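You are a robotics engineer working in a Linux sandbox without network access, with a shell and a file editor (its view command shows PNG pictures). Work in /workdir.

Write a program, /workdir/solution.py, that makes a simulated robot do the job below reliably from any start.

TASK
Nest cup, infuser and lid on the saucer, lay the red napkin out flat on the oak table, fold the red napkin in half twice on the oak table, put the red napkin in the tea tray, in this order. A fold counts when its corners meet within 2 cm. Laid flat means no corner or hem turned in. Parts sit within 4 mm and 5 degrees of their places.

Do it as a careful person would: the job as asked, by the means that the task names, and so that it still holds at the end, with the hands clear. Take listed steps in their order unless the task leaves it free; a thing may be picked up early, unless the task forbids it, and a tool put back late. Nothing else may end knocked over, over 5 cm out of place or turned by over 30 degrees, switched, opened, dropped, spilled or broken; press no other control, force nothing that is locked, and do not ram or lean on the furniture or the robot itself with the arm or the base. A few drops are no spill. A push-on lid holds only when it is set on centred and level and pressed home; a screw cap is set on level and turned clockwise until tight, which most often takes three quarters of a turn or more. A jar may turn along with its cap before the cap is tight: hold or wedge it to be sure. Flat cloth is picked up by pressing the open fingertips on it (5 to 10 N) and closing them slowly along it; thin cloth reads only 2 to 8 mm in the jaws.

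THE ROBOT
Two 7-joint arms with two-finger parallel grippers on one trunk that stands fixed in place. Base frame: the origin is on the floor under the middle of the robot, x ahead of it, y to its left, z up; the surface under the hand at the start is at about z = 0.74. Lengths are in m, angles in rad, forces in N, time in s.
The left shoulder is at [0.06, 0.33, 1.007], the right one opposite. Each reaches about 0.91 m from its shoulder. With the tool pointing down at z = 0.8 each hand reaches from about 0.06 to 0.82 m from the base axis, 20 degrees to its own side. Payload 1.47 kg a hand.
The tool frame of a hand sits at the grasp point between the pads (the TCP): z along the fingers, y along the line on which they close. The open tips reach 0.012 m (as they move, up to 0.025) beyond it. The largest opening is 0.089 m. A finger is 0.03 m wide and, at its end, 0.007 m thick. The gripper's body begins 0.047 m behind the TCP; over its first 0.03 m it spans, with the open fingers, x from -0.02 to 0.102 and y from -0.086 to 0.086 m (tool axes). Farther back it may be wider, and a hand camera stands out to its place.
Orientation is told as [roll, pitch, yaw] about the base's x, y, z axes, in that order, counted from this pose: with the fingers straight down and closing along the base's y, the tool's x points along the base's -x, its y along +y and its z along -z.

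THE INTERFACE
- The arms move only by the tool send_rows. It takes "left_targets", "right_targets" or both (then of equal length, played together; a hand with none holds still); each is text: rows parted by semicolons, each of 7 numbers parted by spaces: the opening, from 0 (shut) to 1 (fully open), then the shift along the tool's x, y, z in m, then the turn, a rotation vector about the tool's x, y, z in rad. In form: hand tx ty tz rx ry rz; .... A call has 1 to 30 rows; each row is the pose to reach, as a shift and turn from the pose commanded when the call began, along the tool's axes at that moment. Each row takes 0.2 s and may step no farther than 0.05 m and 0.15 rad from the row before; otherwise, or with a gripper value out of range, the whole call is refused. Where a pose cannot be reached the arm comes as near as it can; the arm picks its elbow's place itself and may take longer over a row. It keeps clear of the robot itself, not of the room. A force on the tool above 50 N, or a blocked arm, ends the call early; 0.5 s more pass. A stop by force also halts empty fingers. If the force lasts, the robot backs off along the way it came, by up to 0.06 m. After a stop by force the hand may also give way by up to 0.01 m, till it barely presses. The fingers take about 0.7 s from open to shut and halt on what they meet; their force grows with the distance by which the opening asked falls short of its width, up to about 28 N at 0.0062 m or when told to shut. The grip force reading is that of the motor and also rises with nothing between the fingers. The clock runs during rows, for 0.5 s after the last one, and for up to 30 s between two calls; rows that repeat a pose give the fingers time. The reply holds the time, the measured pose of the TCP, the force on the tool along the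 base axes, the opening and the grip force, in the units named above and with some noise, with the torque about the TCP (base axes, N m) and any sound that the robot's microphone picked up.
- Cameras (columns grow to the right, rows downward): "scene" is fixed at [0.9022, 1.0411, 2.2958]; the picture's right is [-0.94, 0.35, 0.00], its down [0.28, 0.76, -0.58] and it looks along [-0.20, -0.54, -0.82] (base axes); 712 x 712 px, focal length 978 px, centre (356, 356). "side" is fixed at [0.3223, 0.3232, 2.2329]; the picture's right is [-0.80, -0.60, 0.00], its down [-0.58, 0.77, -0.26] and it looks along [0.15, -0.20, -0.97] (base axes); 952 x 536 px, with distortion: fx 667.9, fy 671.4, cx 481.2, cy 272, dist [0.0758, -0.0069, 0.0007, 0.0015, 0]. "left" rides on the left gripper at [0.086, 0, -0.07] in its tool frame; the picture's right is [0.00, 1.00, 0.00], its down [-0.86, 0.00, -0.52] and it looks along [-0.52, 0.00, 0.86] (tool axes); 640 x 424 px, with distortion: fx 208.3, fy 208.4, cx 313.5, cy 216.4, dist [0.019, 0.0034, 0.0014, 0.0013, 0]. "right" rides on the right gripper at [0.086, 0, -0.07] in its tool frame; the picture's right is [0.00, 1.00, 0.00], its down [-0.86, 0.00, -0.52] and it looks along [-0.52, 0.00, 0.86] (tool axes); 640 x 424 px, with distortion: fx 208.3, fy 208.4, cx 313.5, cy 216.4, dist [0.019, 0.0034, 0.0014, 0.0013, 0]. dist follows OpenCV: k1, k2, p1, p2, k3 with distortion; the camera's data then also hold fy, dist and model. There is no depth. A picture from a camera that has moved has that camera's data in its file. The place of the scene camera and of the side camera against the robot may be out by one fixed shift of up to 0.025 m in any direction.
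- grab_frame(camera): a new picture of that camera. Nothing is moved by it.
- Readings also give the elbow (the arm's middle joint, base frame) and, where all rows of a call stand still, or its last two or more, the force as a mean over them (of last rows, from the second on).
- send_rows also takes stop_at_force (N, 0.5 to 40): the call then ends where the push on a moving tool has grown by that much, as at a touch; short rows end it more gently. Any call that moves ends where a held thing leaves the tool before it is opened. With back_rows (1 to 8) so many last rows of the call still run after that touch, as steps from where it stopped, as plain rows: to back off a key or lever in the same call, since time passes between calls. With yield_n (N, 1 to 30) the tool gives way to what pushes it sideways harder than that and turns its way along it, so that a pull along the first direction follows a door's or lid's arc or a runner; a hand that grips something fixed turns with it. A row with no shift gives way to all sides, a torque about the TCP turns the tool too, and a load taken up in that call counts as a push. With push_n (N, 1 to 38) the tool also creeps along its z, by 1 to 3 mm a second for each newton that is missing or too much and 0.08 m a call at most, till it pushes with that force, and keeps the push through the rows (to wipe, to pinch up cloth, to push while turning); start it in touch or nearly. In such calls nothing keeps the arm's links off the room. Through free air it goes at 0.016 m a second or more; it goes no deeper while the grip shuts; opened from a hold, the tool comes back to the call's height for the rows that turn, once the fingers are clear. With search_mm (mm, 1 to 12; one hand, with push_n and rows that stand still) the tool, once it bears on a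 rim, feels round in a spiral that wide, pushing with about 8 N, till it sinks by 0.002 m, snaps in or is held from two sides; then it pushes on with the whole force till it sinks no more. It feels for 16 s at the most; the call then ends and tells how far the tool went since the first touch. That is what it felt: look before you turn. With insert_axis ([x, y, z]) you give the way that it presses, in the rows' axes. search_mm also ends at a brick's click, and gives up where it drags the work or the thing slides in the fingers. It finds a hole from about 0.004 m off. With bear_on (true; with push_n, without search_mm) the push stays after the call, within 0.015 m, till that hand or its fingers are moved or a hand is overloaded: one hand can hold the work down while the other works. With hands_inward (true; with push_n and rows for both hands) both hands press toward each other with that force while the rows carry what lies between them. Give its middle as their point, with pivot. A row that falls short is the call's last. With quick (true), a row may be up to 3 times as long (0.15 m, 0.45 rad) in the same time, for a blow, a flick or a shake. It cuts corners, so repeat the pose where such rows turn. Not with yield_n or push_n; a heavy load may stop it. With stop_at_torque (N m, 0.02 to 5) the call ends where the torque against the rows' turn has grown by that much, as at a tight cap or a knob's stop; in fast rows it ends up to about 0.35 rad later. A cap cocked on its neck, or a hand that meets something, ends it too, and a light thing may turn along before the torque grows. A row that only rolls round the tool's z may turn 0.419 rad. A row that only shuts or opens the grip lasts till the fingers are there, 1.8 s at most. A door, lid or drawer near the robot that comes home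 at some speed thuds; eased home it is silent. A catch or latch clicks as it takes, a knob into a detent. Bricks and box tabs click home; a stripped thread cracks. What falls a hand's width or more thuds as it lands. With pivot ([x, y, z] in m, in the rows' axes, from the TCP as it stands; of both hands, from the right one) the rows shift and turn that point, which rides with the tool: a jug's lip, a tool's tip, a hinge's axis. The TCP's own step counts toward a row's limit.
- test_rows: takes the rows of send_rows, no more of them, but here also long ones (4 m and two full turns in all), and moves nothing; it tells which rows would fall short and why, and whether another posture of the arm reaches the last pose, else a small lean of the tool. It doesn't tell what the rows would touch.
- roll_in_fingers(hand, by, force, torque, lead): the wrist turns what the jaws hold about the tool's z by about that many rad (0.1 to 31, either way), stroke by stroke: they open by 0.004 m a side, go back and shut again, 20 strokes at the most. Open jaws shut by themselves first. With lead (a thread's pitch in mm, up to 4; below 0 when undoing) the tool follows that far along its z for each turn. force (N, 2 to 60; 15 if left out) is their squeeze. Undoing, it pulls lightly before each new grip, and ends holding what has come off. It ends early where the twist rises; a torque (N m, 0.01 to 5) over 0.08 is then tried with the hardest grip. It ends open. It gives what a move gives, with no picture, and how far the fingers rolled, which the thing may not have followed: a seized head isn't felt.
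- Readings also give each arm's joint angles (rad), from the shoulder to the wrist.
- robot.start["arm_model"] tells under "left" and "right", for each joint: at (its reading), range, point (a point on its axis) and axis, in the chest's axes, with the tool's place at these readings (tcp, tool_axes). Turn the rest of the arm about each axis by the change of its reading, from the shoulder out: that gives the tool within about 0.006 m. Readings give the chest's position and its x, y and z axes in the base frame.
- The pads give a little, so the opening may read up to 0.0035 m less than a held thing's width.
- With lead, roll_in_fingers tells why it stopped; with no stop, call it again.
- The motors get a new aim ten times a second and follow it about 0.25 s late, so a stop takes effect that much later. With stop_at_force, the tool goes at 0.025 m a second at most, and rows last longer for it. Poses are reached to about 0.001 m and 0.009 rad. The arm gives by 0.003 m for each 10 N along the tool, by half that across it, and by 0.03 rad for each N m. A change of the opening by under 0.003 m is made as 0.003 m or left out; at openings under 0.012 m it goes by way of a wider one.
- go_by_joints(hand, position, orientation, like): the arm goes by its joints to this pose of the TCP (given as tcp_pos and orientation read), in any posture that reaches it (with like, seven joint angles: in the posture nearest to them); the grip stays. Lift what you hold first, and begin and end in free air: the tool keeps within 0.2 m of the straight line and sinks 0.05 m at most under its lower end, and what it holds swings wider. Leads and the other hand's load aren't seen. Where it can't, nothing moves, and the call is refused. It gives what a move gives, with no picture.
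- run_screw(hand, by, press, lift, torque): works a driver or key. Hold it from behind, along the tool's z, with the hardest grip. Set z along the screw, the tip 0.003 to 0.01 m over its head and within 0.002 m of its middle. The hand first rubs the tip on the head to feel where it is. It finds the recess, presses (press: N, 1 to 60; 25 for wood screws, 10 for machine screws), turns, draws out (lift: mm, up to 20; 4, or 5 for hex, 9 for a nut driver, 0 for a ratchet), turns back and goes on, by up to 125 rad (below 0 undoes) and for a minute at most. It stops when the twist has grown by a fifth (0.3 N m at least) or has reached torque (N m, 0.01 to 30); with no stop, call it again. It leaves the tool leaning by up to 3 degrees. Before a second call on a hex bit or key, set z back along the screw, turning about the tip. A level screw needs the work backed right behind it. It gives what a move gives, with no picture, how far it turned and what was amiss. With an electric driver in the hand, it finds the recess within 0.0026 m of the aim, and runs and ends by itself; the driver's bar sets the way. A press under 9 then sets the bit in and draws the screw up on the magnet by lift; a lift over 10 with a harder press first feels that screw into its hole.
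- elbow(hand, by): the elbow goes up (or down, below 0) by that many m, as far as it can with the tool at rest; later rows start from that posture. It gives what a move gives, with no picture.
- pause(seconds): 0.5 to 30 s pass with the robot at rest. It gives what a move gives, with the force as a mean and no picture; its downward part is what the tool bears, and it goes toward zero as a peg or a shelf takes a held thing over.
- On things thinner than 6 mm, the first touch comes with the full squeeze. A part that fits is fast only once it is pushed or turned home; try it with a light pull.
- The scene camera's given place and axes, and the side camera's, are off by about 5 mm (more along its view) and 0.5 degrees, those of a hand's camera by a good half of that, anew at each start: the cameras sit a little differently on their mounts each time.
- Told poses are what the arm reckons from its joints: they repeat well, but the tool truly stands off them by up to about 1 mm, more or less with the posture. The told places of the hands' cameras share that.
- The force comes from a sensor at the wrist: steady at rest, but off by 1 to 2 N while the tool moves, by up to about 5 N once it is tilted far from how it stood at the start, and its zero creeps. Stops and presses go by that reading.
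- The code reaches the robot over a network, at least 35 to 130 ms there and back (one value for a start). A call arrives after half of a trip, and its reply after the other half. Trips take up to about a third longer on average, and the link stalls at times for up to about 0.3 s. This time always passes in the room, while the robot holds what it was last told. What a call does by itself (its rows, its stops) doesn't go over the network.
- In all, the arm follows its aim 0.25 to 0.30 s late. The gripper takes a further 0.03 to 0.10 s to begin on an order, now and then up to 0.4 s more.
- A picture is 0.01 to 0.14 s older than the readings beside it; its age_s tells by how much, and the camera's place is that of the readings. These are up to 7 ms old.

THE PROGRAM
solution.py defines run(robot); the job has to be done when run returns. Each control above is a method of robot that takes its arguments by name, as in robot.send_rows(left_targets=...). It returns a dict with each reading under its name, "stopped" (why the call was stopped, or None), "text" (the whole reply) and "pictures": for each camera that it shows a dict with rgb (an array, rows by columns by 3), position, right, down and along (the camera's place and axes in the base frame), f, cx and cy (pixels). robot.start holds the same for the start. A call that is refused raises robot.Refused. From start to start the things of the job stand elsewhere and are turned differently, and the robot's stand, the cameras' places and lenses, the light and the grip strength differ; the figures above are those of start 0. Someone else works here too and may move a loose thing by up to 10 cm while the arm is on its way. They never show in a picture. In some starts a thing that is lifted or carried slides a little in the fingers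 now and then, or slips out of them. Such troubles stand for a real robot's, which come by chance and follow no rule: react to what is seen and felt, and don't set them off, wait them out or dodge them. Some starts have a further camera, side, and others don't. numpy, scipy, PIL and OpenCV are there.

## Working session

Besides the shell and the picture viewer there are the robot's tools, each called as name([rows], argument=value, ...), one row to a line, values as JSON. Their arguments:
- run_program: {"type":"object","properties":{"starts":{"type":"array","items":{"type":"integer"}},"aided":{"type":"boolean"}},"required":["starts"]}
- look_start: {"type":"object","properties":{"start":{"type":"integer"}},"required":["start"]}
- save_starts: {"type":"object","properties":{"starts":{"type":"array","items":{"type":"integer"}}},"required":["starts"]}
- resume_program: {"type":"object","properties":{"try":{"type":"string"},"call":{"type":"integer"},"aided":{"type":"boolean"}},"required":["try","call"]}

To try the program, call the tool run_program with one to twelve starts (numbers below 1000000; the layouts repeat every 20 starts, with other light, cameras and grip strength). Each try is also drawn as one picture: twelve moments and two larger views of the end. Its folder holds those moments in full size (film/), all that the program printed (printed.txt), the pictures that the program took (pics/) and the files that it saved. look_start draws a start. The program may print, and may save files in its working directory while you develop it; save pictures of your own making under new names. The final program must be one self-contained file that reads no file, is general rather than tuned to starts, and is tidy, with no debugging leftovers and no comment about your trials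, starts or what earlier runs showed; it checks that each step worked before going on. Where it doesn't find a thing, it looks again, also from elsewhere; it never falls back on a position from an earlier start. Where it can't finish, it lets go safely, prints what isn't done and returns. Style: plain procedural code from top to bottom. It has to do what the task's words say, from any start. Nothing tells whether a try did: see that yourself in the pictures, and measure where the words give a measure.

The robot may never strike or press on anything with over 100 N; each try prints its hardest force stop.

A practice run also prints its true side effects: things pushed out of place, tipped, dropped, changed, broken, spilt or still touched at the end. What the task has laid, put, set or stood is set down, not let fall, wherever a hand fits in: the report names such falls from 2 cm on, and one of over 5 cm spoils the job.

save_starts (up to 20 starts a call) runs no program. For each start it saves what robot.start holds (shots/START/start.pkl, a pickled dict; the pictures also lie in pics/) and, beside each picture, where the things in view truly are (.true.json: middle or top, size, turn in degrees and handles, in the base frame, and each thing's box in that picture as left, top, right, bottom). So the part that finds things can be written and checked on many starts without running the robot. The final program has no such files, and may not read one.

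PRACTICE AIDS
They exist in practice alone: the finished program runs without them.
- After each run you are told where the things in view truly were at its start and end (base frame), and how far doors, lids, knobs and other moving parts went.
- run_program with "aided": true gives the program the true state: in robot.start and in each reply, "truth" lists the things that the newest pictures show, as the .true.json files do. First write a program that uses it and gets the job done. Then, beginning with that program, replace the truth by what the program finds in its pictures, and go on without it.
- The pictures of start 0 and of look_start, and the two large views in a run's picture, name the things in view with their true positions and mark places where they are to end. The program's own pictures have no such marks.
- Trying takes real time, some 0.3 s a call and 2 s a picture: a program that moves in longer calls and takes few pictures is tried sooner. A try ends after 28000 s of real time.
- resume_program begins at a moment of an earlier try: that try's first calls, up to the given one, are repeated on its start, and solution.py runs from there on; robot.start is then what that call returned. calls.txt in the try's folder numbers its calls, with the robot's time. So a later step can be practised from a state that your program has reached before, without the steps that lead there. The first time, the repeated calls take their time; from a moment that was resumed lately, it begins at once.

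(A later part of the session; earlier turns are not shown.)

View /workdir/view/m.png

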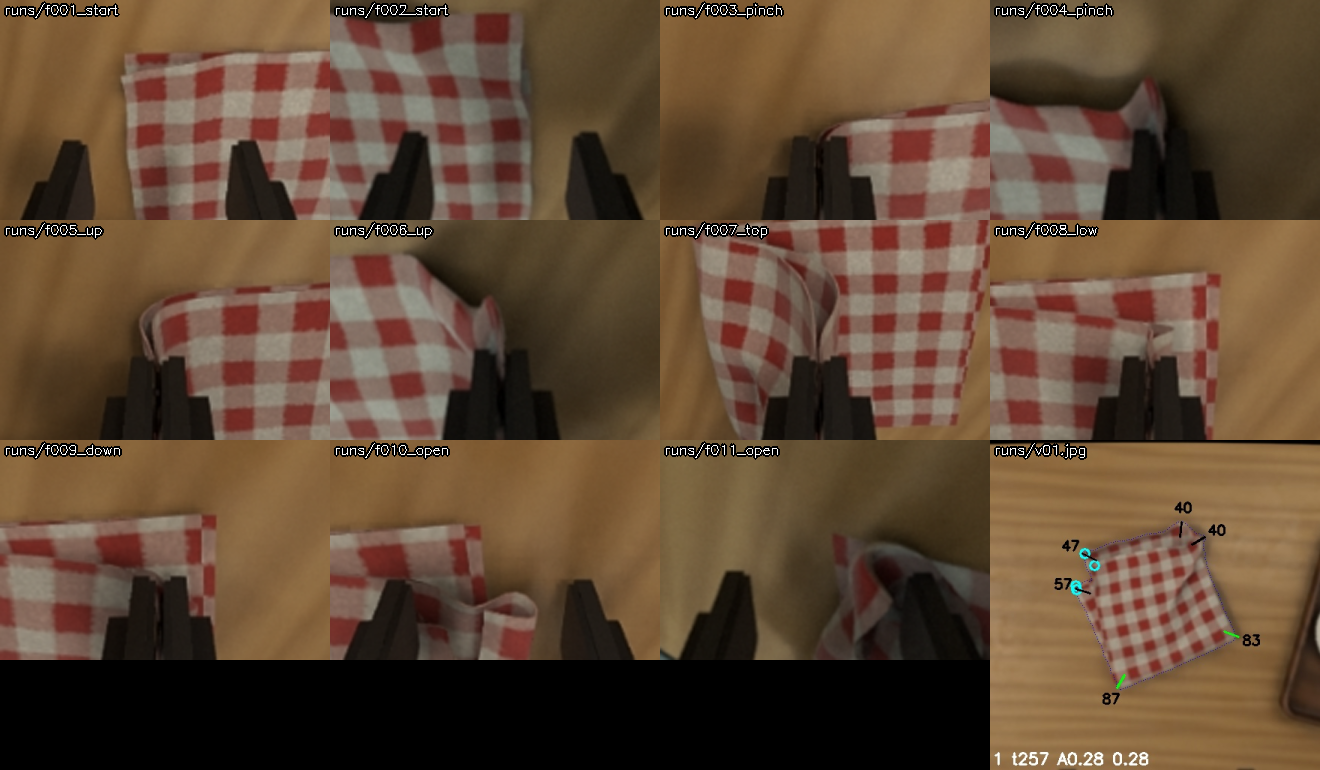

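```bash
cd /workdir; wc -l src/*.py; cat src/00_head.py src/10_move.py
```

```text
   25 src/00_head.py
  111 src/10_move.py
   24 src/20_cam.py
   33 src/25_survey.py
   82 src/30_see_tea.py
  146 src/35_see_cloth.py
   60 src/50_survey.py
  154 src/55_tea.py
  242 src/60_cloth.py
  161 src/65_flatten.py
   83 src/70_fold.py
    9 src/90_run.py
   64 src/dbg.py
 1194 total
"""Nests a tea set on its saucer, then spreads a napkin, folds it twice and lays it in the tray."""
import numpy as np
import cv2
from scipy.optimize import least_squares
from scipy.spatial.transform import Rotation

HANDS = ('left', 'right')
SHOULDER = {'left': np.array([0.06, 0.33]), 'right': np.array([0.06, -0.33])}
DOWN = np.diag([-1.0, 1.0, -1.0])
UP = np.array([0.0, 0.0, 1.0])
WIDEST = 0.089
TIP = 0.0254
TABLE = 0.74
TRAY_FLOOR = TABLE + 0.006
TRAY_SIZE = np.array([0.46, 0.26])
SIDE = 0.333

# The robot, its last reply, the openings last asked for, and what has been measured so far.
S = {}


class Failed(Exception):
    """A step cannot be finished."""


# ---------------------------------------------------------------- moving

def wrap(angle):
    return (angle + np.pi) % (2 * np.pi) - np.pi


def unit(angle):
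    return np.array([np.cos(angle), np.sin(angle)])


def heading(v):
    return np.arctan2(v[1], v[0])


def at(xy, z):
    return np.array([xy[0], xy[1], z])


def tool(yaw=np.pi, lean=(0.0, 0.0)):
    """Tool axes: fingers down, turned by yaw, then leaning toward the level vector lean by its length."""
    return Rotation.from_rotvec([lean[1], -lean[0], 0]).as_matrix() @ Rotation.from_rotvec(yaw * UP).as_matrix() @ DOWN


def tip_reach(opening):
    """How far the fingertips stand out beyond the TCP."""
    return float(np.interp(opening, [0.3, 0.5, 0.7, 1.0], [TIP, 0.0236, 0.0207, 0.012]))


def pos(hand):
    return np.array(S['reply'][hand + '_tcp_pos'], float)


def axes(hand):
    return Rotation.from_euler('xyz', S['reply'][hand + '_orientation']).as_matrix() @ DOWN


def gap(hand):
    return S['reply'][hand + '_finger_gap']


def rows_text(hand, rows):
    p0, R0 = pos(hand), axes(hand)
    lines = ([g, *(R0.T @ (p - p0)), *Rotation.from_matrix(R0.T @ R).as_rotvec()] for p, R, g in rows)
    return '; '.join(' '.join('%.5f' % v for v in line) for line in lines)


def play(paths, **options):
    """Plays rows (place, axes, opening) of one hand or both. True if they ran to their end."""
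    n = max(len(rows) for rows in paths.values())
    paths = {hand: rows + rows[-1:] * (n - len(rows)) for hand, rows in paths.items()}
    for i in range(0, n, 30):
        targets = {hand + '_targets': rows_text(hand, rows[i:i + 30]) for hand, rows in paths.items()}
        reply = S['reply'] = S['robot'].send_rows(**targets, **options)
        for hand, rows in paths.items():
            S['opening'][hand] = rows[i:i + 30][-1][2]
        if reply['stopped'] or any('out of reach' in key for key in reply):
            log('   stop:', (reply['stopped'] or 'out of reach')[:70], {h: pos(h) for h in paths})  # dbg
            return False
    return True


def travel(ways, step=0.04, hold=0, opening=None, **options):
    """Takes the hands through their poses (place, axes) along straight lines, in step with each other."""
    rows = {hand: [(pos(hand), axes(hand), S['opening'][hand] if opening is None else opening)] for hand in ways}
    for poses in zip(*ways.values()):
        legs = {}
        for hand, (p1, R1) in zip(ways, poses):
            p0, R0, g = rows[hand][-1]
            legs[hand] = (p0, R0, g, p1 - p0, Rotation.from_matrix(R0.T @ R1).as_rotvec())
        n = int(max(max(np.linalg.norm(d) / step, np.linalg.norm(w) / 0.13) for *_, d, w in legs.values())) + 1
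        for hand, (p0, R0, g, d, w) in legs.items():
            rows[hand] += [(p0 + d * k / n, R0 @ Rotation.from_rotvec(w * k / n).as_matrix(), g) for k in range(1, n + 1)]
    return play({hand: r[1:] + r[-1:] * hold for hand, r in rows.items()}, **options)


def move(hand, *places, R=None, **options):
    return travel({hand: [(p, axes(hand) if R is None else R) for p in places]}, **options)


def grip(hands, *openings):
    return play({hand: [(pos(hand), axes(hand), g) for g in openings] for hand in hands})


def touch_down(hand, depth, force=3):
    """Lowers the hand by depth at the most. True if it met something."""
    move(hand, pos(hand) - depth * UP, step=0.004, stop_at_force=force)
    return bool(S['reply']['stopped'])


def jump(hand, p, R):
    """Goes to a pose through free air, ending with the elbow up. True if the arm got there."""
    side = 1 if hand == 'right' else -1
    swing = side * heading((p - 0.25 * R[:, 2])[:2] - SHOULDER[hand])
    yaw = heading([R[1, 1] - R[0, 0], -R[0, 1] - R[1, 0]])
    like = [swing, 0.3, 0, 1.7, 0, 1.2, wrap(swing + np.pi - side * yaw)]
    try:
        S['reply'] = S['robot'].go_by_joints(hand=hand, position=[float(v) for v in p], like=[float(v) for v in like],
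                                             orientation=Rotation.from_matrix(R @ DOWN).as_euler('xyz').tolist())
    except S['robot'].Refused as e:
        log('   jump refused', hand, p, yaw, str(e)[:80])  # dbg
        return False
    return np.linalg.norm(pos(hand) - p) < 0.01


def look(hand):
    """A picture of the hand's camera, with its place corrected."""
    pic = dict(S['robot'].grab_frame(camera=hand)['pictures'][hand])
    pic['position'] = pic['position'] + axes(hand) @ S['shift'][hand]
    save(hand, pic)  # dbg
    return pic
```

```bash
cd /workdir; cat src/20_cam.py src/35_see_cloth.py src/50_survey.py
```

```text
# ---------------------------------------------------------------- cameras

def project(pic, pts):
    """Pixels of points given in the base frame, and their depth."""
    d = np.asarray(pts, float) - pic['position']
    z = d @ pic['along']
    zs = np.maximum(z, 1e-3)
    x, y = d @ pic['right'] / zs, d @ pic['down'] / zs
    k1, k2, p1, p2, k3 = pic.get('dist', np.zeros(5))
    r2 = np.minimum(x * x + y * y, 9.0)
    k = 1 + r2 * (k1 + r2 * (k2 + r2 * k3))
    u = (x * k + 2 * p1 * x * y + p2 * (r2 + 2 * x * x)) * pic['f'] + pic['cx']
    v = (y * k + p1 * (r2 + 2 * y * y) + 2 * p2 * x * y) * pic.get('fy', pic['f']) + pic['cy']
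    return np.stack([u, v], -1), z


def topview(pic, corner, size, res, z, image=None):
    """The picture as a map of the level plane at z: rows run along x, columns along y."""
    X, Y = np.meshgrid(corner[0] + res * np.arange(size[0]), corner[1] + res * np.arange(size[1]), indexing='ij')
    uv, depth = project(pic, np.stack([X, Y, np.full_like(X, z)], -1))
    uv = uv.astype(np.float32)
    uv[depth < 0.01] = -10
    return cv2.remap(pic['rgb'] if image is None else image, uv[..., 0], uv[..., 1], cv2.INTER_LINEAR)
# ---------------------------------------------------------------- seeing the napkin

RES = 0.001
PERIOD = 0.0298
SLIVER = 0.0035
TRUE_CORNER = 0.8


def disc(radius):
    n = 2 * int(round(radius / RES)) + 1
    return cv2.getStructuringElement(cv2.MORPH_ELLIPSE, (n, n))


def local_mean(values, where, width):
    small = lambda image: cv2.GaussianBlur(cv2.resize(np.float32(image), None, fx=0.125, fy=0.125, interpolation=cv2.INTER_AREA), (0, 0), width / RES / 8)
    mean = (small(values * where) + 1e-4 * np.median(values[where])) / (small(where) + 1e-4)
    return cv2.resize(mean, values.shape[::-1])


def map_cloth(pic, middle, reach, z=TABLE + 0.001):
    """A map of the table round middle with the napkin's outline, or None if the napkin is not there."""
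    n = int(2 * reach / RES) // 8 * 8
    corner = np.asarray(middle[:2]) - reach
    free = np.zeros(pic['rgb'].shape[:2], np.uint8)
    free[2:int(pic['cy']) + 28, 2:-2] = 1
    seen = topview(pic, corner, (n, n), RES, z, free) > 0
    top = cv2.GaussianBlur(topview(pic, corner, (n, n), RES, z).astype(np.float32), (0, 0), 1) + 8
    redness, yellowness = np.log(top[..., 0] / top[..., 1]), np.log(top[..., 1] / top[..., 2])
    table = seen & (corner[1] + RES * np.arange(n) < S['edge'] + 0.004)
    if table.sum() < 5000:
        return None
    dye = redness - yellowness
    plain, strongest = np.percentile(dye[table], [10, 99.7])
    red = cv2.morphologyEx(np.uint8(table & (dye > plain + np.clip(0.65 * (strongest - plain), 0.42, 0.65))), cv2.MORPH_OPEN, disc(0.002))
    count, label, stats, _ = cv2.connectedComponentsWithStats(cv2.dilate(red, disc(0.02)))
    if red.sum() < 300:
        return None
    red &= label == 1 + stats[1:, cv2.CC_STAT_AREA].argmax()
    away = cv2.distanceTransform(1 - red, cv2.DIST_L2, 3) * RES
    core = cv2.morphologyEx(red, cv2.MORPH_CLOSE, disc(0.012)) > 0
    ring, pale = table & (away > 0.03) & (away < 0.08), core & (away > 0.003)
    if ring.sum() < 300 or pale.sum() < 100:
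        return None
    low, high = local_mean(yellowness, pale, 0.05), local_mean(yellowness, ring, 0.03)
    cover = np.clip(np.maximum((high - yellowness) / np.maximum(high - low, 0.08),
                               (dye - local_mean(dye, ring, 0.03)) / 1.0), 0, 1) * table * (away < 0.032)
    mask = cv2.morphologyEx(np.uint8((cover > 0.5) | (cv2.erode(np.uint8(core), disc(0.003)) > 0)), cv2.MORPH_OPEN, disc(0.002))
    outline = max(cv2.findContours(mask, cv2.RETR_EXTERNAL, cv2.CHAIN_APPROX_NONE)[0], key=cv2.contourArea)
    mask = cv2.drawContours(mask * 0, [outline], 0, 1, -1)
    outline = corner + RES * outline[:, 0, ::-1]
    if np.sum(outline[:, 0] * np.roll(outline[:, 1], -1) - outline[:, 1] * np.roll(outline[:, 0], -1)) < 0:
        outline = outline[::-1]
    return {'corner': corner, 'mask': np.float32(mask), 'seen': np.float32(seen), 'outline': outline, 'red': np.clip(redness, -1, 1.5),
            'area': mask.sum() * RES ** 2, 'middle': corner + RES * np.argwhere(mask).mean(0),
            'whole': bool(seen[cv2.dilate(mask, disc(0.006)) > 0].all()), 'top': top}


def sample(view, layer, pts):
    ij = np.float32((pts - view['corner']) / RES).reshape(-1, pts.shape[-2], 2)
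    return cv2.remap(view[layer], ij[..., 1], ij[..., 0], cv2.INTER_LINEAR).reshape(pts.shape[:-1])


def fit_corner(view, tip, inward):
    """Fits a corner of the napkin, hems and checks, near a tip of the outline: place, way in, kind and match."""
    steps = np.arange(0.0015, 0.046, 0.003)
    u, v = (g.ravel() for g in np.meshgrid(steps, steps))
    weight = np.exp(-(u + v) / 0.05)
    stripe = lambda t: np.tanh(2 * np.sin(2 * np.pi * (t - SLIVER) / PERIOD))
    patterns = np.array([(a * stripe(u) + 1.6) * (b * stripe(v) + 1.6) for a, b in ((1, 1), (1, -1), (-1, -1), (-1, 1))])
    patterns -= np.average(patterns, 1, weight)[:, None]
    patterns *= weight / np.sqrt((patterns ** 2) @ weight)[:, None]
    rim = np.arange(0.004, 0.036, 0.004)
    inner = np.array([np.r_[rim, rim * 0 + 0.0035], np.r_[rim * 0 + 0.0035, rim]])
    outer = np.array([np.r_[rim - 0.004, rim * 0 - 0.004, -0.003], np.r_[rim * 0 - 0.004, rim - 0.004, -0.003]])
    shifts = np.stack(np.meshgrid(*[np.arange(-0.0075, 0.008, 0.0015)] * 2), -1).reshape(-1, 1, 2)
    best = {'match': -1}
    for way in heading(inward) + np.radians(np.arange(-24, 25, 4)):
        hems = np.array([unit(way - np.pi / 4), unit(way + np.pi / 4)])
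        red = sample(view, 'red', tip + shifts + np.c_[u, v] @ hems)
        red -= np.average(red, 1, weight)[:, None]
        likeness = red @ patterns.T / np.sqrt((red ** 2) @ weight + 1e-3)[:, None]
        shape = sample(view, 'mask', tip + shifts + inner.T @ hems).mean(1) - sample(view, 'mask', tip + shifts + outer.T @ hems).mean(1)
        match = likeness * np.clip(shape, 0, 1)[:, None]
        i, kind = np.unravel_index(match.argmax(), match.shape)
        if match[i, kind] > best['match']:
            best = {'at': tip + shifts[i, 0], 'in': unit(way), 'kind': int(kind), 'match': float(match[i, kind])}
    return best


def weave(view, xy):
    """The direction of the checks round a place, up to quarter turns."""
    steps = np.arange(-0.021, 0.022, 0.002)
    pts = xy + np.stack(np.meshgrid(steps, steps, indexing='ij'), -1)
    gx, gy = np.gradient(sample(view, 'red', pts))
    slope = (gx + 1j * gy) * cv2.erode(sample(view, 'mask', pts), np.ones((5, 5)))
    return np.angle((slope ** 4 / (np.abs(slope) ** 2 + 1e-6)).sum()) / 4


def find_tips(view):
    """The tips of the outline. A tip's match is high where it is a true corner that lies flat."""
    outline = view['outline']
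    length = np.r_[0, np.cumsum(np.linalg.norm(np.diff(outline, axis=0, append=outline[:1]), axis=1))]
    along = np.arange(0, length[-1], 0.002)
    pts = np.stack([np.interp(along, length[:-1], outline[:, k], period=length[-1]) for k in (0, 1)], -1)
    ahead, behind = (sum(np.roll(pts, -side * k, 0) - pts for k in range(4, 16)) for side in (1, -1))
    angle = (heading(behind.T) - heading(ahead.T)) % (2 * np.pi)
    tips = []
    for i in np.argsort(angle):
        if angle[i] > 2.4 or len(tips) > 11:
            break
        near = np.arange(i - 8, i + 9) % len(pts)
        if angle[i] <= angle[near].min() and sample(view, 'seen', pts[i] + 0.006 * unit(np.arange(6)).T).min() > 0.5:
            inward = unit(heading(ahead[i]) + angle[i] / 2)
            tip = fit_corner(view, pts[i], inward)
            if tip['match'] < TRUE_CORNER:
                tip.update({'at': pts[i], 'in': inward})
            if all(np.linalg.norm(tip['at'] - other['at']) > 0.012 for other in tips):
                tips.append(dict(tip, angle=angle[i], weave=weave(view, pts[i] + 0.03 * inward)))
    return tips



def oblong(view):
    """The least rectangle round the napkin: its middle, the way of its long side, and its size."""
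    middle, size, angle = cv2.minAreaRect(np.float32(view['outline']))
    return np.array(middle), unit(np.radians(angle) + (size[0] < size[1]) * np.pi / 2), np.sort(size)[::-1]


def shift_between(view, close, xy):
    """How far a close map shows the checks round xy from where an earlier map has them. None if the napkin has moved."""
    if close is None:
        return None
    grid = lambda reach, step: np.stack(np.meshgrid(*[np.arange(-reach, reach + step / 2, step)] * 2), -1).reshape(-1, 2)
    patch = xy + grid(0.05, 0.0025)
    patch = patch[(sample(view, 'mask', patch) > 0.5) & (sample(close, 'seen', patch) > 0.5)]
    shifts = grid(0.009, 0.001)
    if len(patch) < 100:
        return None
    likeness = np.corrcoef(sample(view, 'red', patch), sample(close, 'red', patch + shifts[:, None]))[0, 1:]
    shift = shifts[np.nan_to_num(likeness).argmax()]
    around = xy + grid(0.18, 0.004)
    around = around[sample(close, 'seen', around + shift) > 0.5]
    before, now = sample(view, 'mask', around), sample(close, 'mask', around + shift)
    log('   shift', shift * 1000, 'likeness %.2f overlap %.2f' % (likeness.max(), np.minimum(before, now).sum() / np.maximum(before, now).sum()))  # dbg
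    if likeness.max() > 0.6 and np.minimum(before, now).sum() > 0.85 * np.maximum(before, now).sum():
        return shift
# ---------------------------------------------------------------- looking round

PARK = {'left': np.array([0.42, 0.46, 1.10]), 'right': np.array([0.45, -0.36, 1.10])}
TRAY_VIEWS = [(0.58, -0.25, 1.10), (0.60, -0.08, 1.06), (0.60, -0.42, 1.06), (0.45, -0.25, 1.06)]


def go(hand, p, R):
    """Goes to a pose through free air, by the joints if it is far or turned much."""
    turn = Rotation.from_matrix(axes(hand).T @ R).magnitude()
    if (turn > 0.8 or np.linalg.norm(p - pos(hand)) > 0.25) and min(p[2], pos(hand)[2]) > 0.9 and jump(hand, p, R):
        return True
    return move(hand, p, R=R)


def park(hand):
    if pos(hand)[2] < 0.95:
        move(hand, at(pos(hand), 0.96))
    jump(hand, PARK[hand], tool()) or move(hand, PARK[hand], R=tool())


def calibrate(hand, poses):
    """Measures where the hand's camera truly sits, from its own fingertips in front of the light table."""
    brightest = 0
    for p, R in poses:
        go(hand, p, R)
        pic = look(hand)
        brightest = np.maximum(brightest, pic['rgb'])
        shift = camera_shift(dict(pic, rgb=brightest), pos(hand), axes(hand))
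        log('shift', hand, shift)  # dbg
        if shift is not None:
            S['shift'][hand] = shift
            return


def survey():
    """Finds the tray and the free strip of table beside it."""
    grip(HANDS, 1.0)
    if pos('right')[1] < -0.4:
        move('right', PARK['right'])
    park('left')
    calibrate('right', [(np.array([x, y, 0.98]), tool(np.pi / 2)) for x, y in ((0.58, 0.02), (0.62, 0.04), (0.55, 0.0))])
    for view in TRAY_VIEWS:
        go('right', np.array(view), tool())
        middle, angle, score = find_tray(look('right'))
        if score > 0.5:
            break
    else:
        raise Failed('the tea tray is not found')
    S['tray'], S['tray way'] = middle, unit(angle)
    for x, y in ((0.60, 0.36), (0.62, 0.48), (0.58, 0.28)):
        go('left', np.array([x, y, 1.08]), tool())
        S['edge'] = find_left_edge(look('left'))
        if S['edge']:
            break
    else:
        raise Failed("the table's edge is not found")
    calibrate('left', [(np.array([x, S['edge'] - dy, 0.91]), tool()) for x, dy in ((0.52, 0.2), (0.6, 0.19), (0.55, 0.23))])
    park('left')
    log('tray', middle, np.degrees(angle), score, 'edge', S['edge'])  # dbg
```

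```bash
cd /workdir; cat src/60_cloth.py src/65_flatten.py
```

```text
# ---------------------------------------------------------------- handling cloth

# Balls (x, y, z in tool axes, radius) that cover a hand and its wrist.
HAND_BALLS = np.array([[0, 0, 0, 0.03], [0, 0.05, -0.07, 0.04], [0, -0.05, -0.07, 0.04], [0.075, 0, -0.075, 0.04],
                       [0, 0, -0.13, 0.06], [0, 0, -0.2, 0.06], [0, 0, -0.27, 0.08]])
HOVER = np.array([0.035, 0.0, 0.08])
PINCH = 0.4
SKIM = 0.033


def in_reach(hand, p, R, margin=0.0):
    """Whether the arm is long enough for a pose."""
    arm = p - 0.247 * R[:, 2] - at(SHOULDER[hand], 1.007)
    axial = arm @ R[:, 2]
    return np.hypot(np.sqrt(arm @ arm - axial ** 2) - 0.076, axial) < 0.635 - margin


def wrist_turn(hand, xy, yaw):
    """How far a hand with this yaw is turned from the middle of its wrist's range."""
    return wrap(yaw - np.pi - heading(xy[:2] - SHOULDER[hand]))


def balls(p, R):
    return np.c_[p + HAND_BALLS[:, :3] @ R.T, HAND_BALLS[:, 3]]


def room(a, b):
    return (np.linalg.norm(a[:, None, :3] - b[:, :3], axis=-1) - a[:, None, 3] - b[:, 3]).min()


def tea_room(p, R):
    return room(balls(p, R), np.array([[*S['stack'], z, r] for z, r in ((0.76, 0.045), (0.80, 0.035), (0.83, 0.035))]))


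def tray_room(xy):
    """How far a place is outside the tray's rim."""
    d = np.asarray(xy[:2]) - S['tray']
    over = np.abs([d @ S['tray way'], d @ (S['tray way'][::-1] * [-1, 1])]) - TRAY_SIZE / 2
    return np.linalg.norm(np.maximum(over, 0)) + min(over.max(), 0)


def tips_at(hand, tip, yaw, tilt=0.0):
    """The pose with the low edge of the shut fingertips at a place, leaning outward if the reach needs it."""
    out = unit(heading(tip[:2] - SHOULDER[hand]))
    for lean in np.arange(0, 1.3, 0.02):
        R = tool(yaw, unit(yaw) * tilt + out * lean)
        p = tip - R @ [0.014 * np.sign(tilt), 0, TIP]
        if in_reach(hand, p, R, 0.008):
            break
    return p + 0.01 * np.sin(lean) * UP, R


def fingertips(hand):
    return pos(hand) + axes(hand) @ [0.014 * np.sign(S['tilt'][hand]), 0, TIP]


def yaw_of(hand):
    R = axes(hand)
    return heading([R[1, 1] - R[0, 0], -R[0, 1] - R[1, 0]])


def lead(ways, step=0.025, **options):
    """Takes the shut fingertips through places (x, y, z, yaw). True if the hands got there with what they hold."""
    poses = {}
    for hand, way in ways.items():
        way = np.array([[*fingertips(hand), yaw_of(hand)], *way])
        way[:, 3] = [wrist_turn(hand, w, w[3]) for w in way]
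        fine = np.concatenate([np.linspace(a, b, 3)[1:] for a, b in zip(way, way[1:])])
        poses[hand] = [tips_at(hand, w[:3], w[3] + np.pi + heading(w[:2] - SHOULDER[hand]), S['tilt'][hand]) for w in fine]
    return travel(poses, step=step, **options)


def stands(hand, xy, yaw, tilt):
    """Whether a hand can put its fingertips on the table there. Its pose, or None."""
    R = tool(yaw, unit(yaw) * tilt)
    p = at(xy, TABLE) - R @ [0.014 * np.sign(tilt), 0, TIP]
    if abs(wrist_turn(hand, xy, yaw)) < 2.5 and in_reach(hand, p + 0.02 * UP, R, 0.004):
        if tea_room(p, R) > 0.01 and tea_room(p - R @ HOVER, R) > 0 and abs(tray_room(xy) + 0.006) > 0.045:
            return p, R


def pinches(hand, xy, ridge, cost=0.0, goal=None, turn=0.0):
    """The ways in which a hand can pinch up a ridge at xy, and, if given, set it down turned at goal."""
    ways = []
    for yaw in heading(ridge) + np.array([0, np.pi]):
        for tilt in (0, -0.2, -0.35, 0.2, -0.5, 0.35, -0.65):
            pose = stands(hand, xy, yaw, tilt)
            if pose:
                twist = abs(wrist_turn(hand, xy, yaw))
                misfit = goal is not None and not (stands(hand, goal, yaw + turn, tilt) and abs(wrist_turn(hand, xy, yaw) + turn) < 3.1)
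                ways.append({'cost': cost + 0.5 * abs(tilt) + 0.08 * twist + 0.6 * misfit, 'pose': pose, 'xy': xy, 'yaw': yaw, 'tilt': tilt})
    return ways


def keep_apart(left, right):
    """Whether the hands, and the arms as seen from above, keep clear of each other at two poses."""
    arms = [np.linspace(SHOULDER[hand], (p - 0.247 * R[:, 2])[:2], 12) for hand, (p, R) in zip(HANDS, (left, right))]
    return (np.linalg.norm(arms[0][:, None] - arms[1], axis=-1).min() > 0.13
            and all(room(*(balls(p - R @ back, R) for p, R in (left, right))) > 0.02 for back in (HOVER, 0 * HOVER)))


def pinch_pair(left, right):
    """The best two of the hands' pinches that keep clear of each other, or None."""
    pairs = sorted(((a, b) for a in left for b in right), key=lambda pair: pair[0]['cost'] + pair[1]['cost'])
    return next(({'left': a, 'right': b} for a, b in pairs if keep_apart(a['pose'], b['pose'])), None)


def holds(hand):
    return gap(hand) > 0.001


def hover(hand, grasp, back=HOVER):
    """Brings the hand over a pinch, with the place in its camera's view."""
    p, R = grasp['pose']
    p = p - R @ back
    if pos(hand)[2] > 0.9:
        go(hand, *tips_at(hand, at(p, 0.91), grasp['yaw'], grasp['tilt']))
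    S['tilt'][hand] = grasp['tilt']
    return move(hand, p, R=R, opening=PINCH)


def pinch(poses, opening=PINCH, push=7):
    """Presses the open fingertips on the cloth and shuts them slowly. True if every hand holds cloth."""
    rise = (tip_reach(opening) - TIP + 0.003) * UP
    travel({hand: [(p + rise + 0.03 * UP, R), (p + rise, R)] for hand, (p, R) in poses.items()}, step=0.02, opening=opening)
    play({hand: [(pos(hand), axes(hand), opening)] * 5 for hand in poses}, push_n=push)
    openings = list(np.linspace(opening, 0.1, round((opening - 0.1) / 0.06) + 1)) + [0, 0]
    play({hand: [(pos(hand), axes(hand), g) for g in openings] for hand in poses}, push_n=push)
    travel({hand: [(pos(hand) + 0.012 * UP, axes(hand))] for hand in poses}, step=0.006)
    log('   pinched', [gap(h) for h in poses])  # dbg
    return all(holds(hand) for hand in poses)


def lift_off(hands):
    """Takes the open hands up from the cloth."""
    lead({hand: [(*fingertips(hand)[:2], z, yaw_of(hand)) for z in (fingertips(hand)[2] + 0.02, max(fingertips(hand)[2] + 0.03, 0.9))]
          for hand in hands}, step=0.04)


def unpinch(hands):
    """Opens the hands on the table under a light push, so that the fingers draw their ridges out flat again."""
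    floor = lambda xy: TRAY_FLOOR if tray_room(xy) < 0 else TABLE
    lead({hand: [(*fingertips(hand)[:2], floor(fingertips(hand)) + 0.003, yaw_of(hand))] for hand in hands}, step=0.01)
    rows = {}
    for hand in hands:
        held = S['held'].pop(hand, {})
        width = held.get('opening', PINCH) + 0.08
        openings = np.r_[[0] * 4, np.linspace(0.08, width, round(width / 0.06))]
        spreads = np.clip(openings / width - 0.3, 0, 1) * 0.004 * (len(hands) == 2)
        flap, end = (held.get(key, 0) * at(unit(heading(axes(hand)[:, k])), 0) for key, k in (('flap', 1), ('end', 0)))
        rows[hand] = [(pos(hand) + flap * g * WIDEST / 2 + end * s, axes(hand), g) for g, s in zip(openings, spreads)]
        if 'kind' in held:
            S['released'].append(((fingertips(hand) + flap * 0.05)[:2], held['kind']))
    snap(hands, 'down')  # dbg
    play(rows, push_n=6)
    snap(hands, 'open')  # dbg
    lift_off(hands)


def put_down():
    """Lays whatever the hands hold on the table, drawn out, and lets go."""
    for hand in HANDS:
        if S['opening'][hand] < 0.05 and not holds(hand):
            S['held'].pop(hand, None)
            grip([hand], PINCH)
            lift_off([hand])
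            park(hand)
    hands = [hand for hand in HANDS if S['opening'][hand] < 0.05]
    if len(hands) == 1 and fingertips(hands[0])[2] > 0.85:
        lay_in_line(hands[0])
    if hands:
        unpinch(hands)


def skim(hand, goal, yaw):
    """Lowers the hand straight down and draws the cloth along the table for the last bit, which keeps its hem out."""
    lead({hand: [(*fingertips(hand)[:2], TABLE + 0.006, yaw), (*goal, TABLE + 0.005, yaw)]}, step=0.008)


def lay_in_line(hand):
    """Lets the napkin hang from one hand and lays it out at full length, toward the robot's right."""
    far, near = np.array([0.70, S['lane'] + 0.07]), np.array([0.35, S['lane'] - 0.1])
    yaw = np.pi + heading(near - SHOULDER[hand]) + np.clip(wrist_turn(hand, fingertips(hand), yaw_of(hand)), -1.5, 1.5)
    lead({hand: [(*fingertips(hand)[:2], 1.0, yaw_of(hand)), (*far, 1.17, yaw)]}, step=0.04, hold=2)
    if lead({hand: [(*(near + SKIM * unit(heading(far - near))), TABLE + 0.04, yaw)]}, step=0.03):
        skim(hand, near, yaw)
    S['napkin'] = (far + near) / 2


def look_at_napkin():
    """Maps the whole napkin from above, with the left hand's camera."""
    park('right')
    middle, height = S.get('napkin', np.array([0.58, S['lane']])), 0.44
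    for attempt in range(7):
        R = tool(np.pi, (0.22, 0))
        p = at(middle, TABLE + height) - R @ [0.086, 0, -0.07]
        while not in_reach('left', p, R):
            p[:2] -= 0.01 * unit(heading(p[:2] - SHOULDER['left']))
        go('left', p, R)
        view = map_cloth(look('left'), middle, 0.36)
        if view is None:
            middle = np.array([(0.45, 0.68)[attempt % 2], (S['edge'] - 0.2, 0.0, -0.15)[attempt // 2 % 3]])
            continue
        middle = S['napkin'] = (view['outline'].min(0) + view['outline'].max(0)) / 2
        if view['whole'] or attempt > 2:
            view['tips'] = find_tips(view)
            for xy, kind in S['released']:
                tip = min(view['tips'], key=lambda t: np.linalg.norm(t['at'] - xy), default=None)
                if tip and np.linalg.norm(tip['at'] - xy) < 0.04 and tip['match'] < TRUE_CORNER:
                    tip.update(kind=kind, known=True)
            show(view)  # dbg
            return view
        height = 0.50
    raise Failed('the napkin is not found')


def pinch_tips(tips, grasps):
    """Pinches tips of the napkin, after a close look that they are still there."""
    aims = {}
    S['tried'] += [tip['at'] for tip in tips.values()]
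    for hand, tip in tips.items():
        if not hover(hand, grasps[hand]):
            return False
        view = map_cloth(look(hand), tip['at'], 0.12)
        near = [t for t in find_tips(view) if np.linalg.norm(t['at'] - tip['at']) < 0.025] if view else []
        seen = max(near, key=lambda t: t['match'] - 10 * np.linalg.norm(t['at'] - tip['at']), default=tip)
        log('   close look', hand, len(near), (seen['at'] - tip['at']) * 1000, '%.2f %.2f' % (tip['match'], seen['match']))  # dbg
        if not near and (view is None or tip['match'] > TRUE_CORNER or sample(view, 'mask', grasps[hand]['xy'][None])[0] < 0.5):
            return False
        p, R = grasps[hand]['pose']
        aims[hand] = (p + at(seen['at'] - tip['at'], 0), R)
    S['held'] = {hand: dict(grasps[hand], kind=tip['kind']) if is_corner(tip) else grasps[hand] for hand, tip in tips.items()}
    S['released'] = []
    if not pinch(aims):
        return False
    S['tried'] = []
    return True


def is_corner(tip):
    return tip['match'] > TRUE_CORNER or 'known' in tip

# ---------------------------------------------------------------- laying the napkin flat

NEAR_HEM = 0.30
INSET, FLAP = 0.013, 0.034
OUTWARD = {'left': 1, 'right': -1}
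# Strokes (x, z) of the hands. Drawn over the table's near edge, a hem that is turned under comes out again.
OVER_THE_EDGE = [(0.19, 1.08), (0.19, 0.94), (0.30, 0.91), (0.50, 0.795)]
TOWARD_THE_ROBOT = [(0.71, 1.08), (0.70, 1.04), (0.62, 1.005), (0.43, 0.80)]


def choose_lane():
    """y of the middle of the free strip of table on which the napkin is worked."""
    way = S['tray way']
    sides = np.linspace(-0.5, 0.5, 21)
    tray = np.array([S['tray'] + a * TRAY_SIZE[0] * way + b * TRAY_SIZE[1] * np.array([-way[1], way[0]]) for a in sides for b in sides])
    S['tray side'] = tray[tray[:, 0] < 0.72, 1].max()
    S['lane'] = min(max(0.1, S['tray side'] + 0.25), (S['tray side'] + S['edge']) / 2)


def flat_corners(view):
    """The napkin's corners (near right, far right, far left, near left) if it lies flat, else None."""
    tips = sorted(view['tips'], key=lambda t: -t['match'])[:4]
    if len(tips) < 4 or tips[3]['match'] < 0.65:
        return None
    tips.sort(key=lambda t: heading(t['at'] - view['middle']))
    corners = np.array([t['at'] for t in tips])
    sides = np.roll(corners, -1, 0) - corners
    lengths = np.linalg.norm(sides, axis=1)
    out = np.max([(view['outline'] - c) @ [s[1], -s[0]] / n for c, s, n in zip(corners, sides, lengths)], axis=0)
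    log('   flat?', lengths, 'area %.4f' % view['area'], 'out %.4f %.4f' % (out.min(), out.max()), [round(t['match'], 2) for t in tips])  # dbg
    if lengths.min() > SIDE - 0.011 and out.min() > -0.011 and view['area'] > 0.975 * SIDE ** 2 and min(t['match'] for t in tips) > 0.75:
        return corners


def tip_worth(tip):
    failures = sum(np.linalg.norm(tip['at'] - xy) < 0.02 for xy in S['tried'])
    return tip['match'] + is_corner(tip) + 0.3 * max(0.0, 1.9 - tip['angle']) - 0.8 * failures


def neighbours(a, b):
    """Whether two tips are true corners with one hem between them: their checks then differ."""
    return is_corner(a) and is_corner(b) and (a['kind'] - b['kind']) % 2 == 1


def tip_pinches(hand, tip, toward, goal=None, then=None):
    """The ways to pinch a tip. The cloth rises best along its weave; the ridge should point toward the other hand."""
    if tip['match'] > TRUE_CORNER:
        u, v = sorted((unit(heading(tip['in']) + s * np.pi / 4) for s in (-1, 1)), key=lambda hem: -(hem @ toward))
        options = [(INSET * u + FLAP * v, u, -v, 0.0, INSET), (FLAP * u + INSET * v, v, -u, 0.6, FLAP + 0.017)]
    else:
        u = unit(heading(tip['in']) + np.clip(wrap(heading(toward) - heading(tip['in'])), -0.8, 0.8))
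        options = [(0.028 * tip['in'], unit(tip['weave'] + k * np.pi / 2), -tip['in'], 0.2, 0.035) for k in (0, 1)]
        options += [(0.026 * tip['in'], tip['in'], np.zeros(2), 0.0 if tip['angle'] < 1.1 else 0.5, 0.03)]
    turn = 0.0 if then is None else wrap(heading(then) - heading(u))
    return [dict(way, turn=turn, inset=inset, flap=np.sign(flap @ way['pose'][1][:2, 1]), end=np.sign(-offset @ way['pose'][1][:2, 0]))
            for offset, ridge, flap, cost, inset in options for way in pinches(hand, tip['at'] + offset, ridge, cost, goal, turn)]


def stroke_of(view, left, right):
    """The way along x in which the hands lead the napkin with its face up, and the x at which they end."""
    across = left['at'] - right['at']
    if (view['middle'] - right['at']) @ [across[1], -across[0]] > 0:
        return -1, NEAR_HEM + 0.035
    return 1, NEAR_HEM + SIDE - 0.045


def choose_tips(view):
    """The two tips that are best to lift the napkin by, and the pinches for them (None if out of reach)."""
    options = []
    heap = view['area'] < 0.8 * SIDE ** 2
    tips = sorted(view['tips'], key=tip_worth)[-6:]
    for a in tips:
        for b in tips:
            apart = a['at'] - b['at']
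            diagonal = heap and is_corner(a) and is_corner(b) and not neighbours(a, b)
            if (0.12 if heap else 0.24) < np.linalg.norm(apart) < SIDE + 0.012 and apart[1] > -0.3 * abs(apart[0]) and not diagonal:
                way, end = stroke_of(view, a, b)
                grasps = pinch_pair(*(tip_pinches(hand, tip, -side * apart, np.array([end, S['lane'] + side * 0.15]), [0, -side])
                                      for hand, tip, side in (('left', a, 1), ('right', b, -1))))
                worth = tip_worth(a) + tip_worth(b) + min(np.linalg.norm(apart), 0.3)
                if heap:
                    worth += neighbours(a, b) * (3 if grasps else 1) + 0.5 * apart[1]
                else:
                    worth += 3 * way - 2.5 * (apart[1] > abs(apart[0])) * S['unturned']
                if grasps:
                    worth += 0.6 - 0.5 * (grasps['left']['cost'] + grasps['right']['cost'])
                if grasps or (view['area'] < 0.45 * SIDE ** 2 and b['at'][0] > 0.5):
                    options.append((worth, a, b, grasps))
    if not options:
        return None, tips[-1], None
    left, right, grasps = max(options, key=lambda option: option[0])[1:]
    apart = left['at'] - right['at']
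    S['unturned'] = not heap and apart[1] > abs(apart[0])
    return left, right, grasps


def drag(tip):
    """The left hand draws the napkin by a tip to where the right hand reaches it."""
    goal = np.array([0.38, S['lane'] - 0.11])
    ways = [way for side in (-1, 1) for way in tip_pinches('left', tip, unit(heading(tip['in']) + side * 0.7))]
    grasp = min(ways, key=lambda way: way['cost'], default=None)
    if grasp is None:
        raise Failed('the napkin is out of reach')
    if pinch_tips({'left': tip}, {'left': grasp}):
        start = fingertips('left')[:2]
        if np.linalg.norm(start - goal) > 0.2:
            turn = wrap(heading(start - goal) - heading(tip['in']))
            yaw = np.pi + heading(goal - SHOULDER['left']) + np.clip(wrist_turn('left', goal, grasp['yaw']) + turn, -2.4, 2.4)
            lead({'left': [(*start, TABLE + 0.05, grasp['yaw']), (*(goal + SKIM * unit(heading(start - goal))), TABLE + 0.04, yaw)]})
            skim('left', goal, yaw)
            S['napkin'] = goal + [0.14, 0.11]
        else:
            lay_in_line('left')
    put_down()


def spread_and_lay(view, left, right, grasps):
    """Lifts the napkin by two tips, draws them apart and lays it down in one long stroke."""
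    if not pinch_tips({'left': left, 'right': right}, grasps):
        return put_down()
    way, end = stroke_of(view, left, right)
    yaws = {}
    for hand, grasp in grasps.items():
        spot = np.array([0.5, S['lane'] + OUTWARD[hand] * 0.15])
        yaws[hand] = np.pi + heading(spot - SHOULDER[hand]) + np.clip(wrist_turn(hand, spot, grasp['yaw']) + grasp['turn'], -2.5, 2.5)
    places = lambda half, *steps: {hand: [(x, S['lane'] + OUTWARD[hand] * half, z, yaws[hand]) for x, z in steps] for hand in HANDS}
    half = np.linalg.norm(fingertips('left') - fingertips('right')) / 2
    full = (SIDE - grasps['left']['inset'] - grasps['right']['inset']) / 2 - 0.001
    if half > full - 0.006 or (neighbours(left, right) and view['area'] < 0.8 * SIDE ** 2):
        half = full = max(full, min(half, 0.152))
    log('   lay', 'way', way, 'half %.3f' % half, [(round(wrap(g['yaw']), 1), g['tilt'], round(g['turn'], 1), round(g['inset'], 3)) for g in grasps.values()])  # dbg
    if not (lead({hand: [(*fingertips(hand)[:2], 0.9, grasps[hand]['yaw'])] for hand in HANDS}, step=0.04)
            and lead(places(half, (0.44, 1.09)), step=0.04)):
        return put_down()
    if half < full:
        half = full if lead(places(full, (0.44, 1.09)), step=0.002, stop_at_force=2) else (fingertips('left') - fingertips('right'))[1] / 2 - 0.005
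        log('   taut %.3f' % (2 * half), gap('left'), gap('right'))  # dbg
    stroke = OVER_THE_EDGE if way > 0 else TOWARD_THE_ROBOT
    if all(holds(hand) for hand in HANDS) and lead(places(half, (0.44, 1.09), stroke[0]), step=0.03, hold=3):
        snap(HANDS, 'hang')  # dbg
        if lead(places(half, *stroke[1:], (end - way * 0.03, TABLE + 0.036))):
            lead(places(half, (end - way * SKIM, TABLE + 0.005), (end, TABLE + 0.004)), step=0.008)
    S['napkin'] = np.array([0.48, S['lane']])
    put_down()


def lay_flat():
    """Lifts and lays the napkin till it lies flat. Its corners."""
    for _ in range(S.get('rounds', 14)):
        view = look_at_napkin()
        corners = flat_corners(view)
        if corners is not None:
            return corners
        left, right, grasps = choose_tips(view)
        log('pair' if grasps else 'drag', *[(t['at'], round(t['match'], 2), int(t['kind'])) for t in (left, right) if t])  # dbg
        if grasps:
            spread_and_lay(view, left, right, grasps)
        else:
            drag(right)
    raise Failed('the napkin does not lie flat')
```

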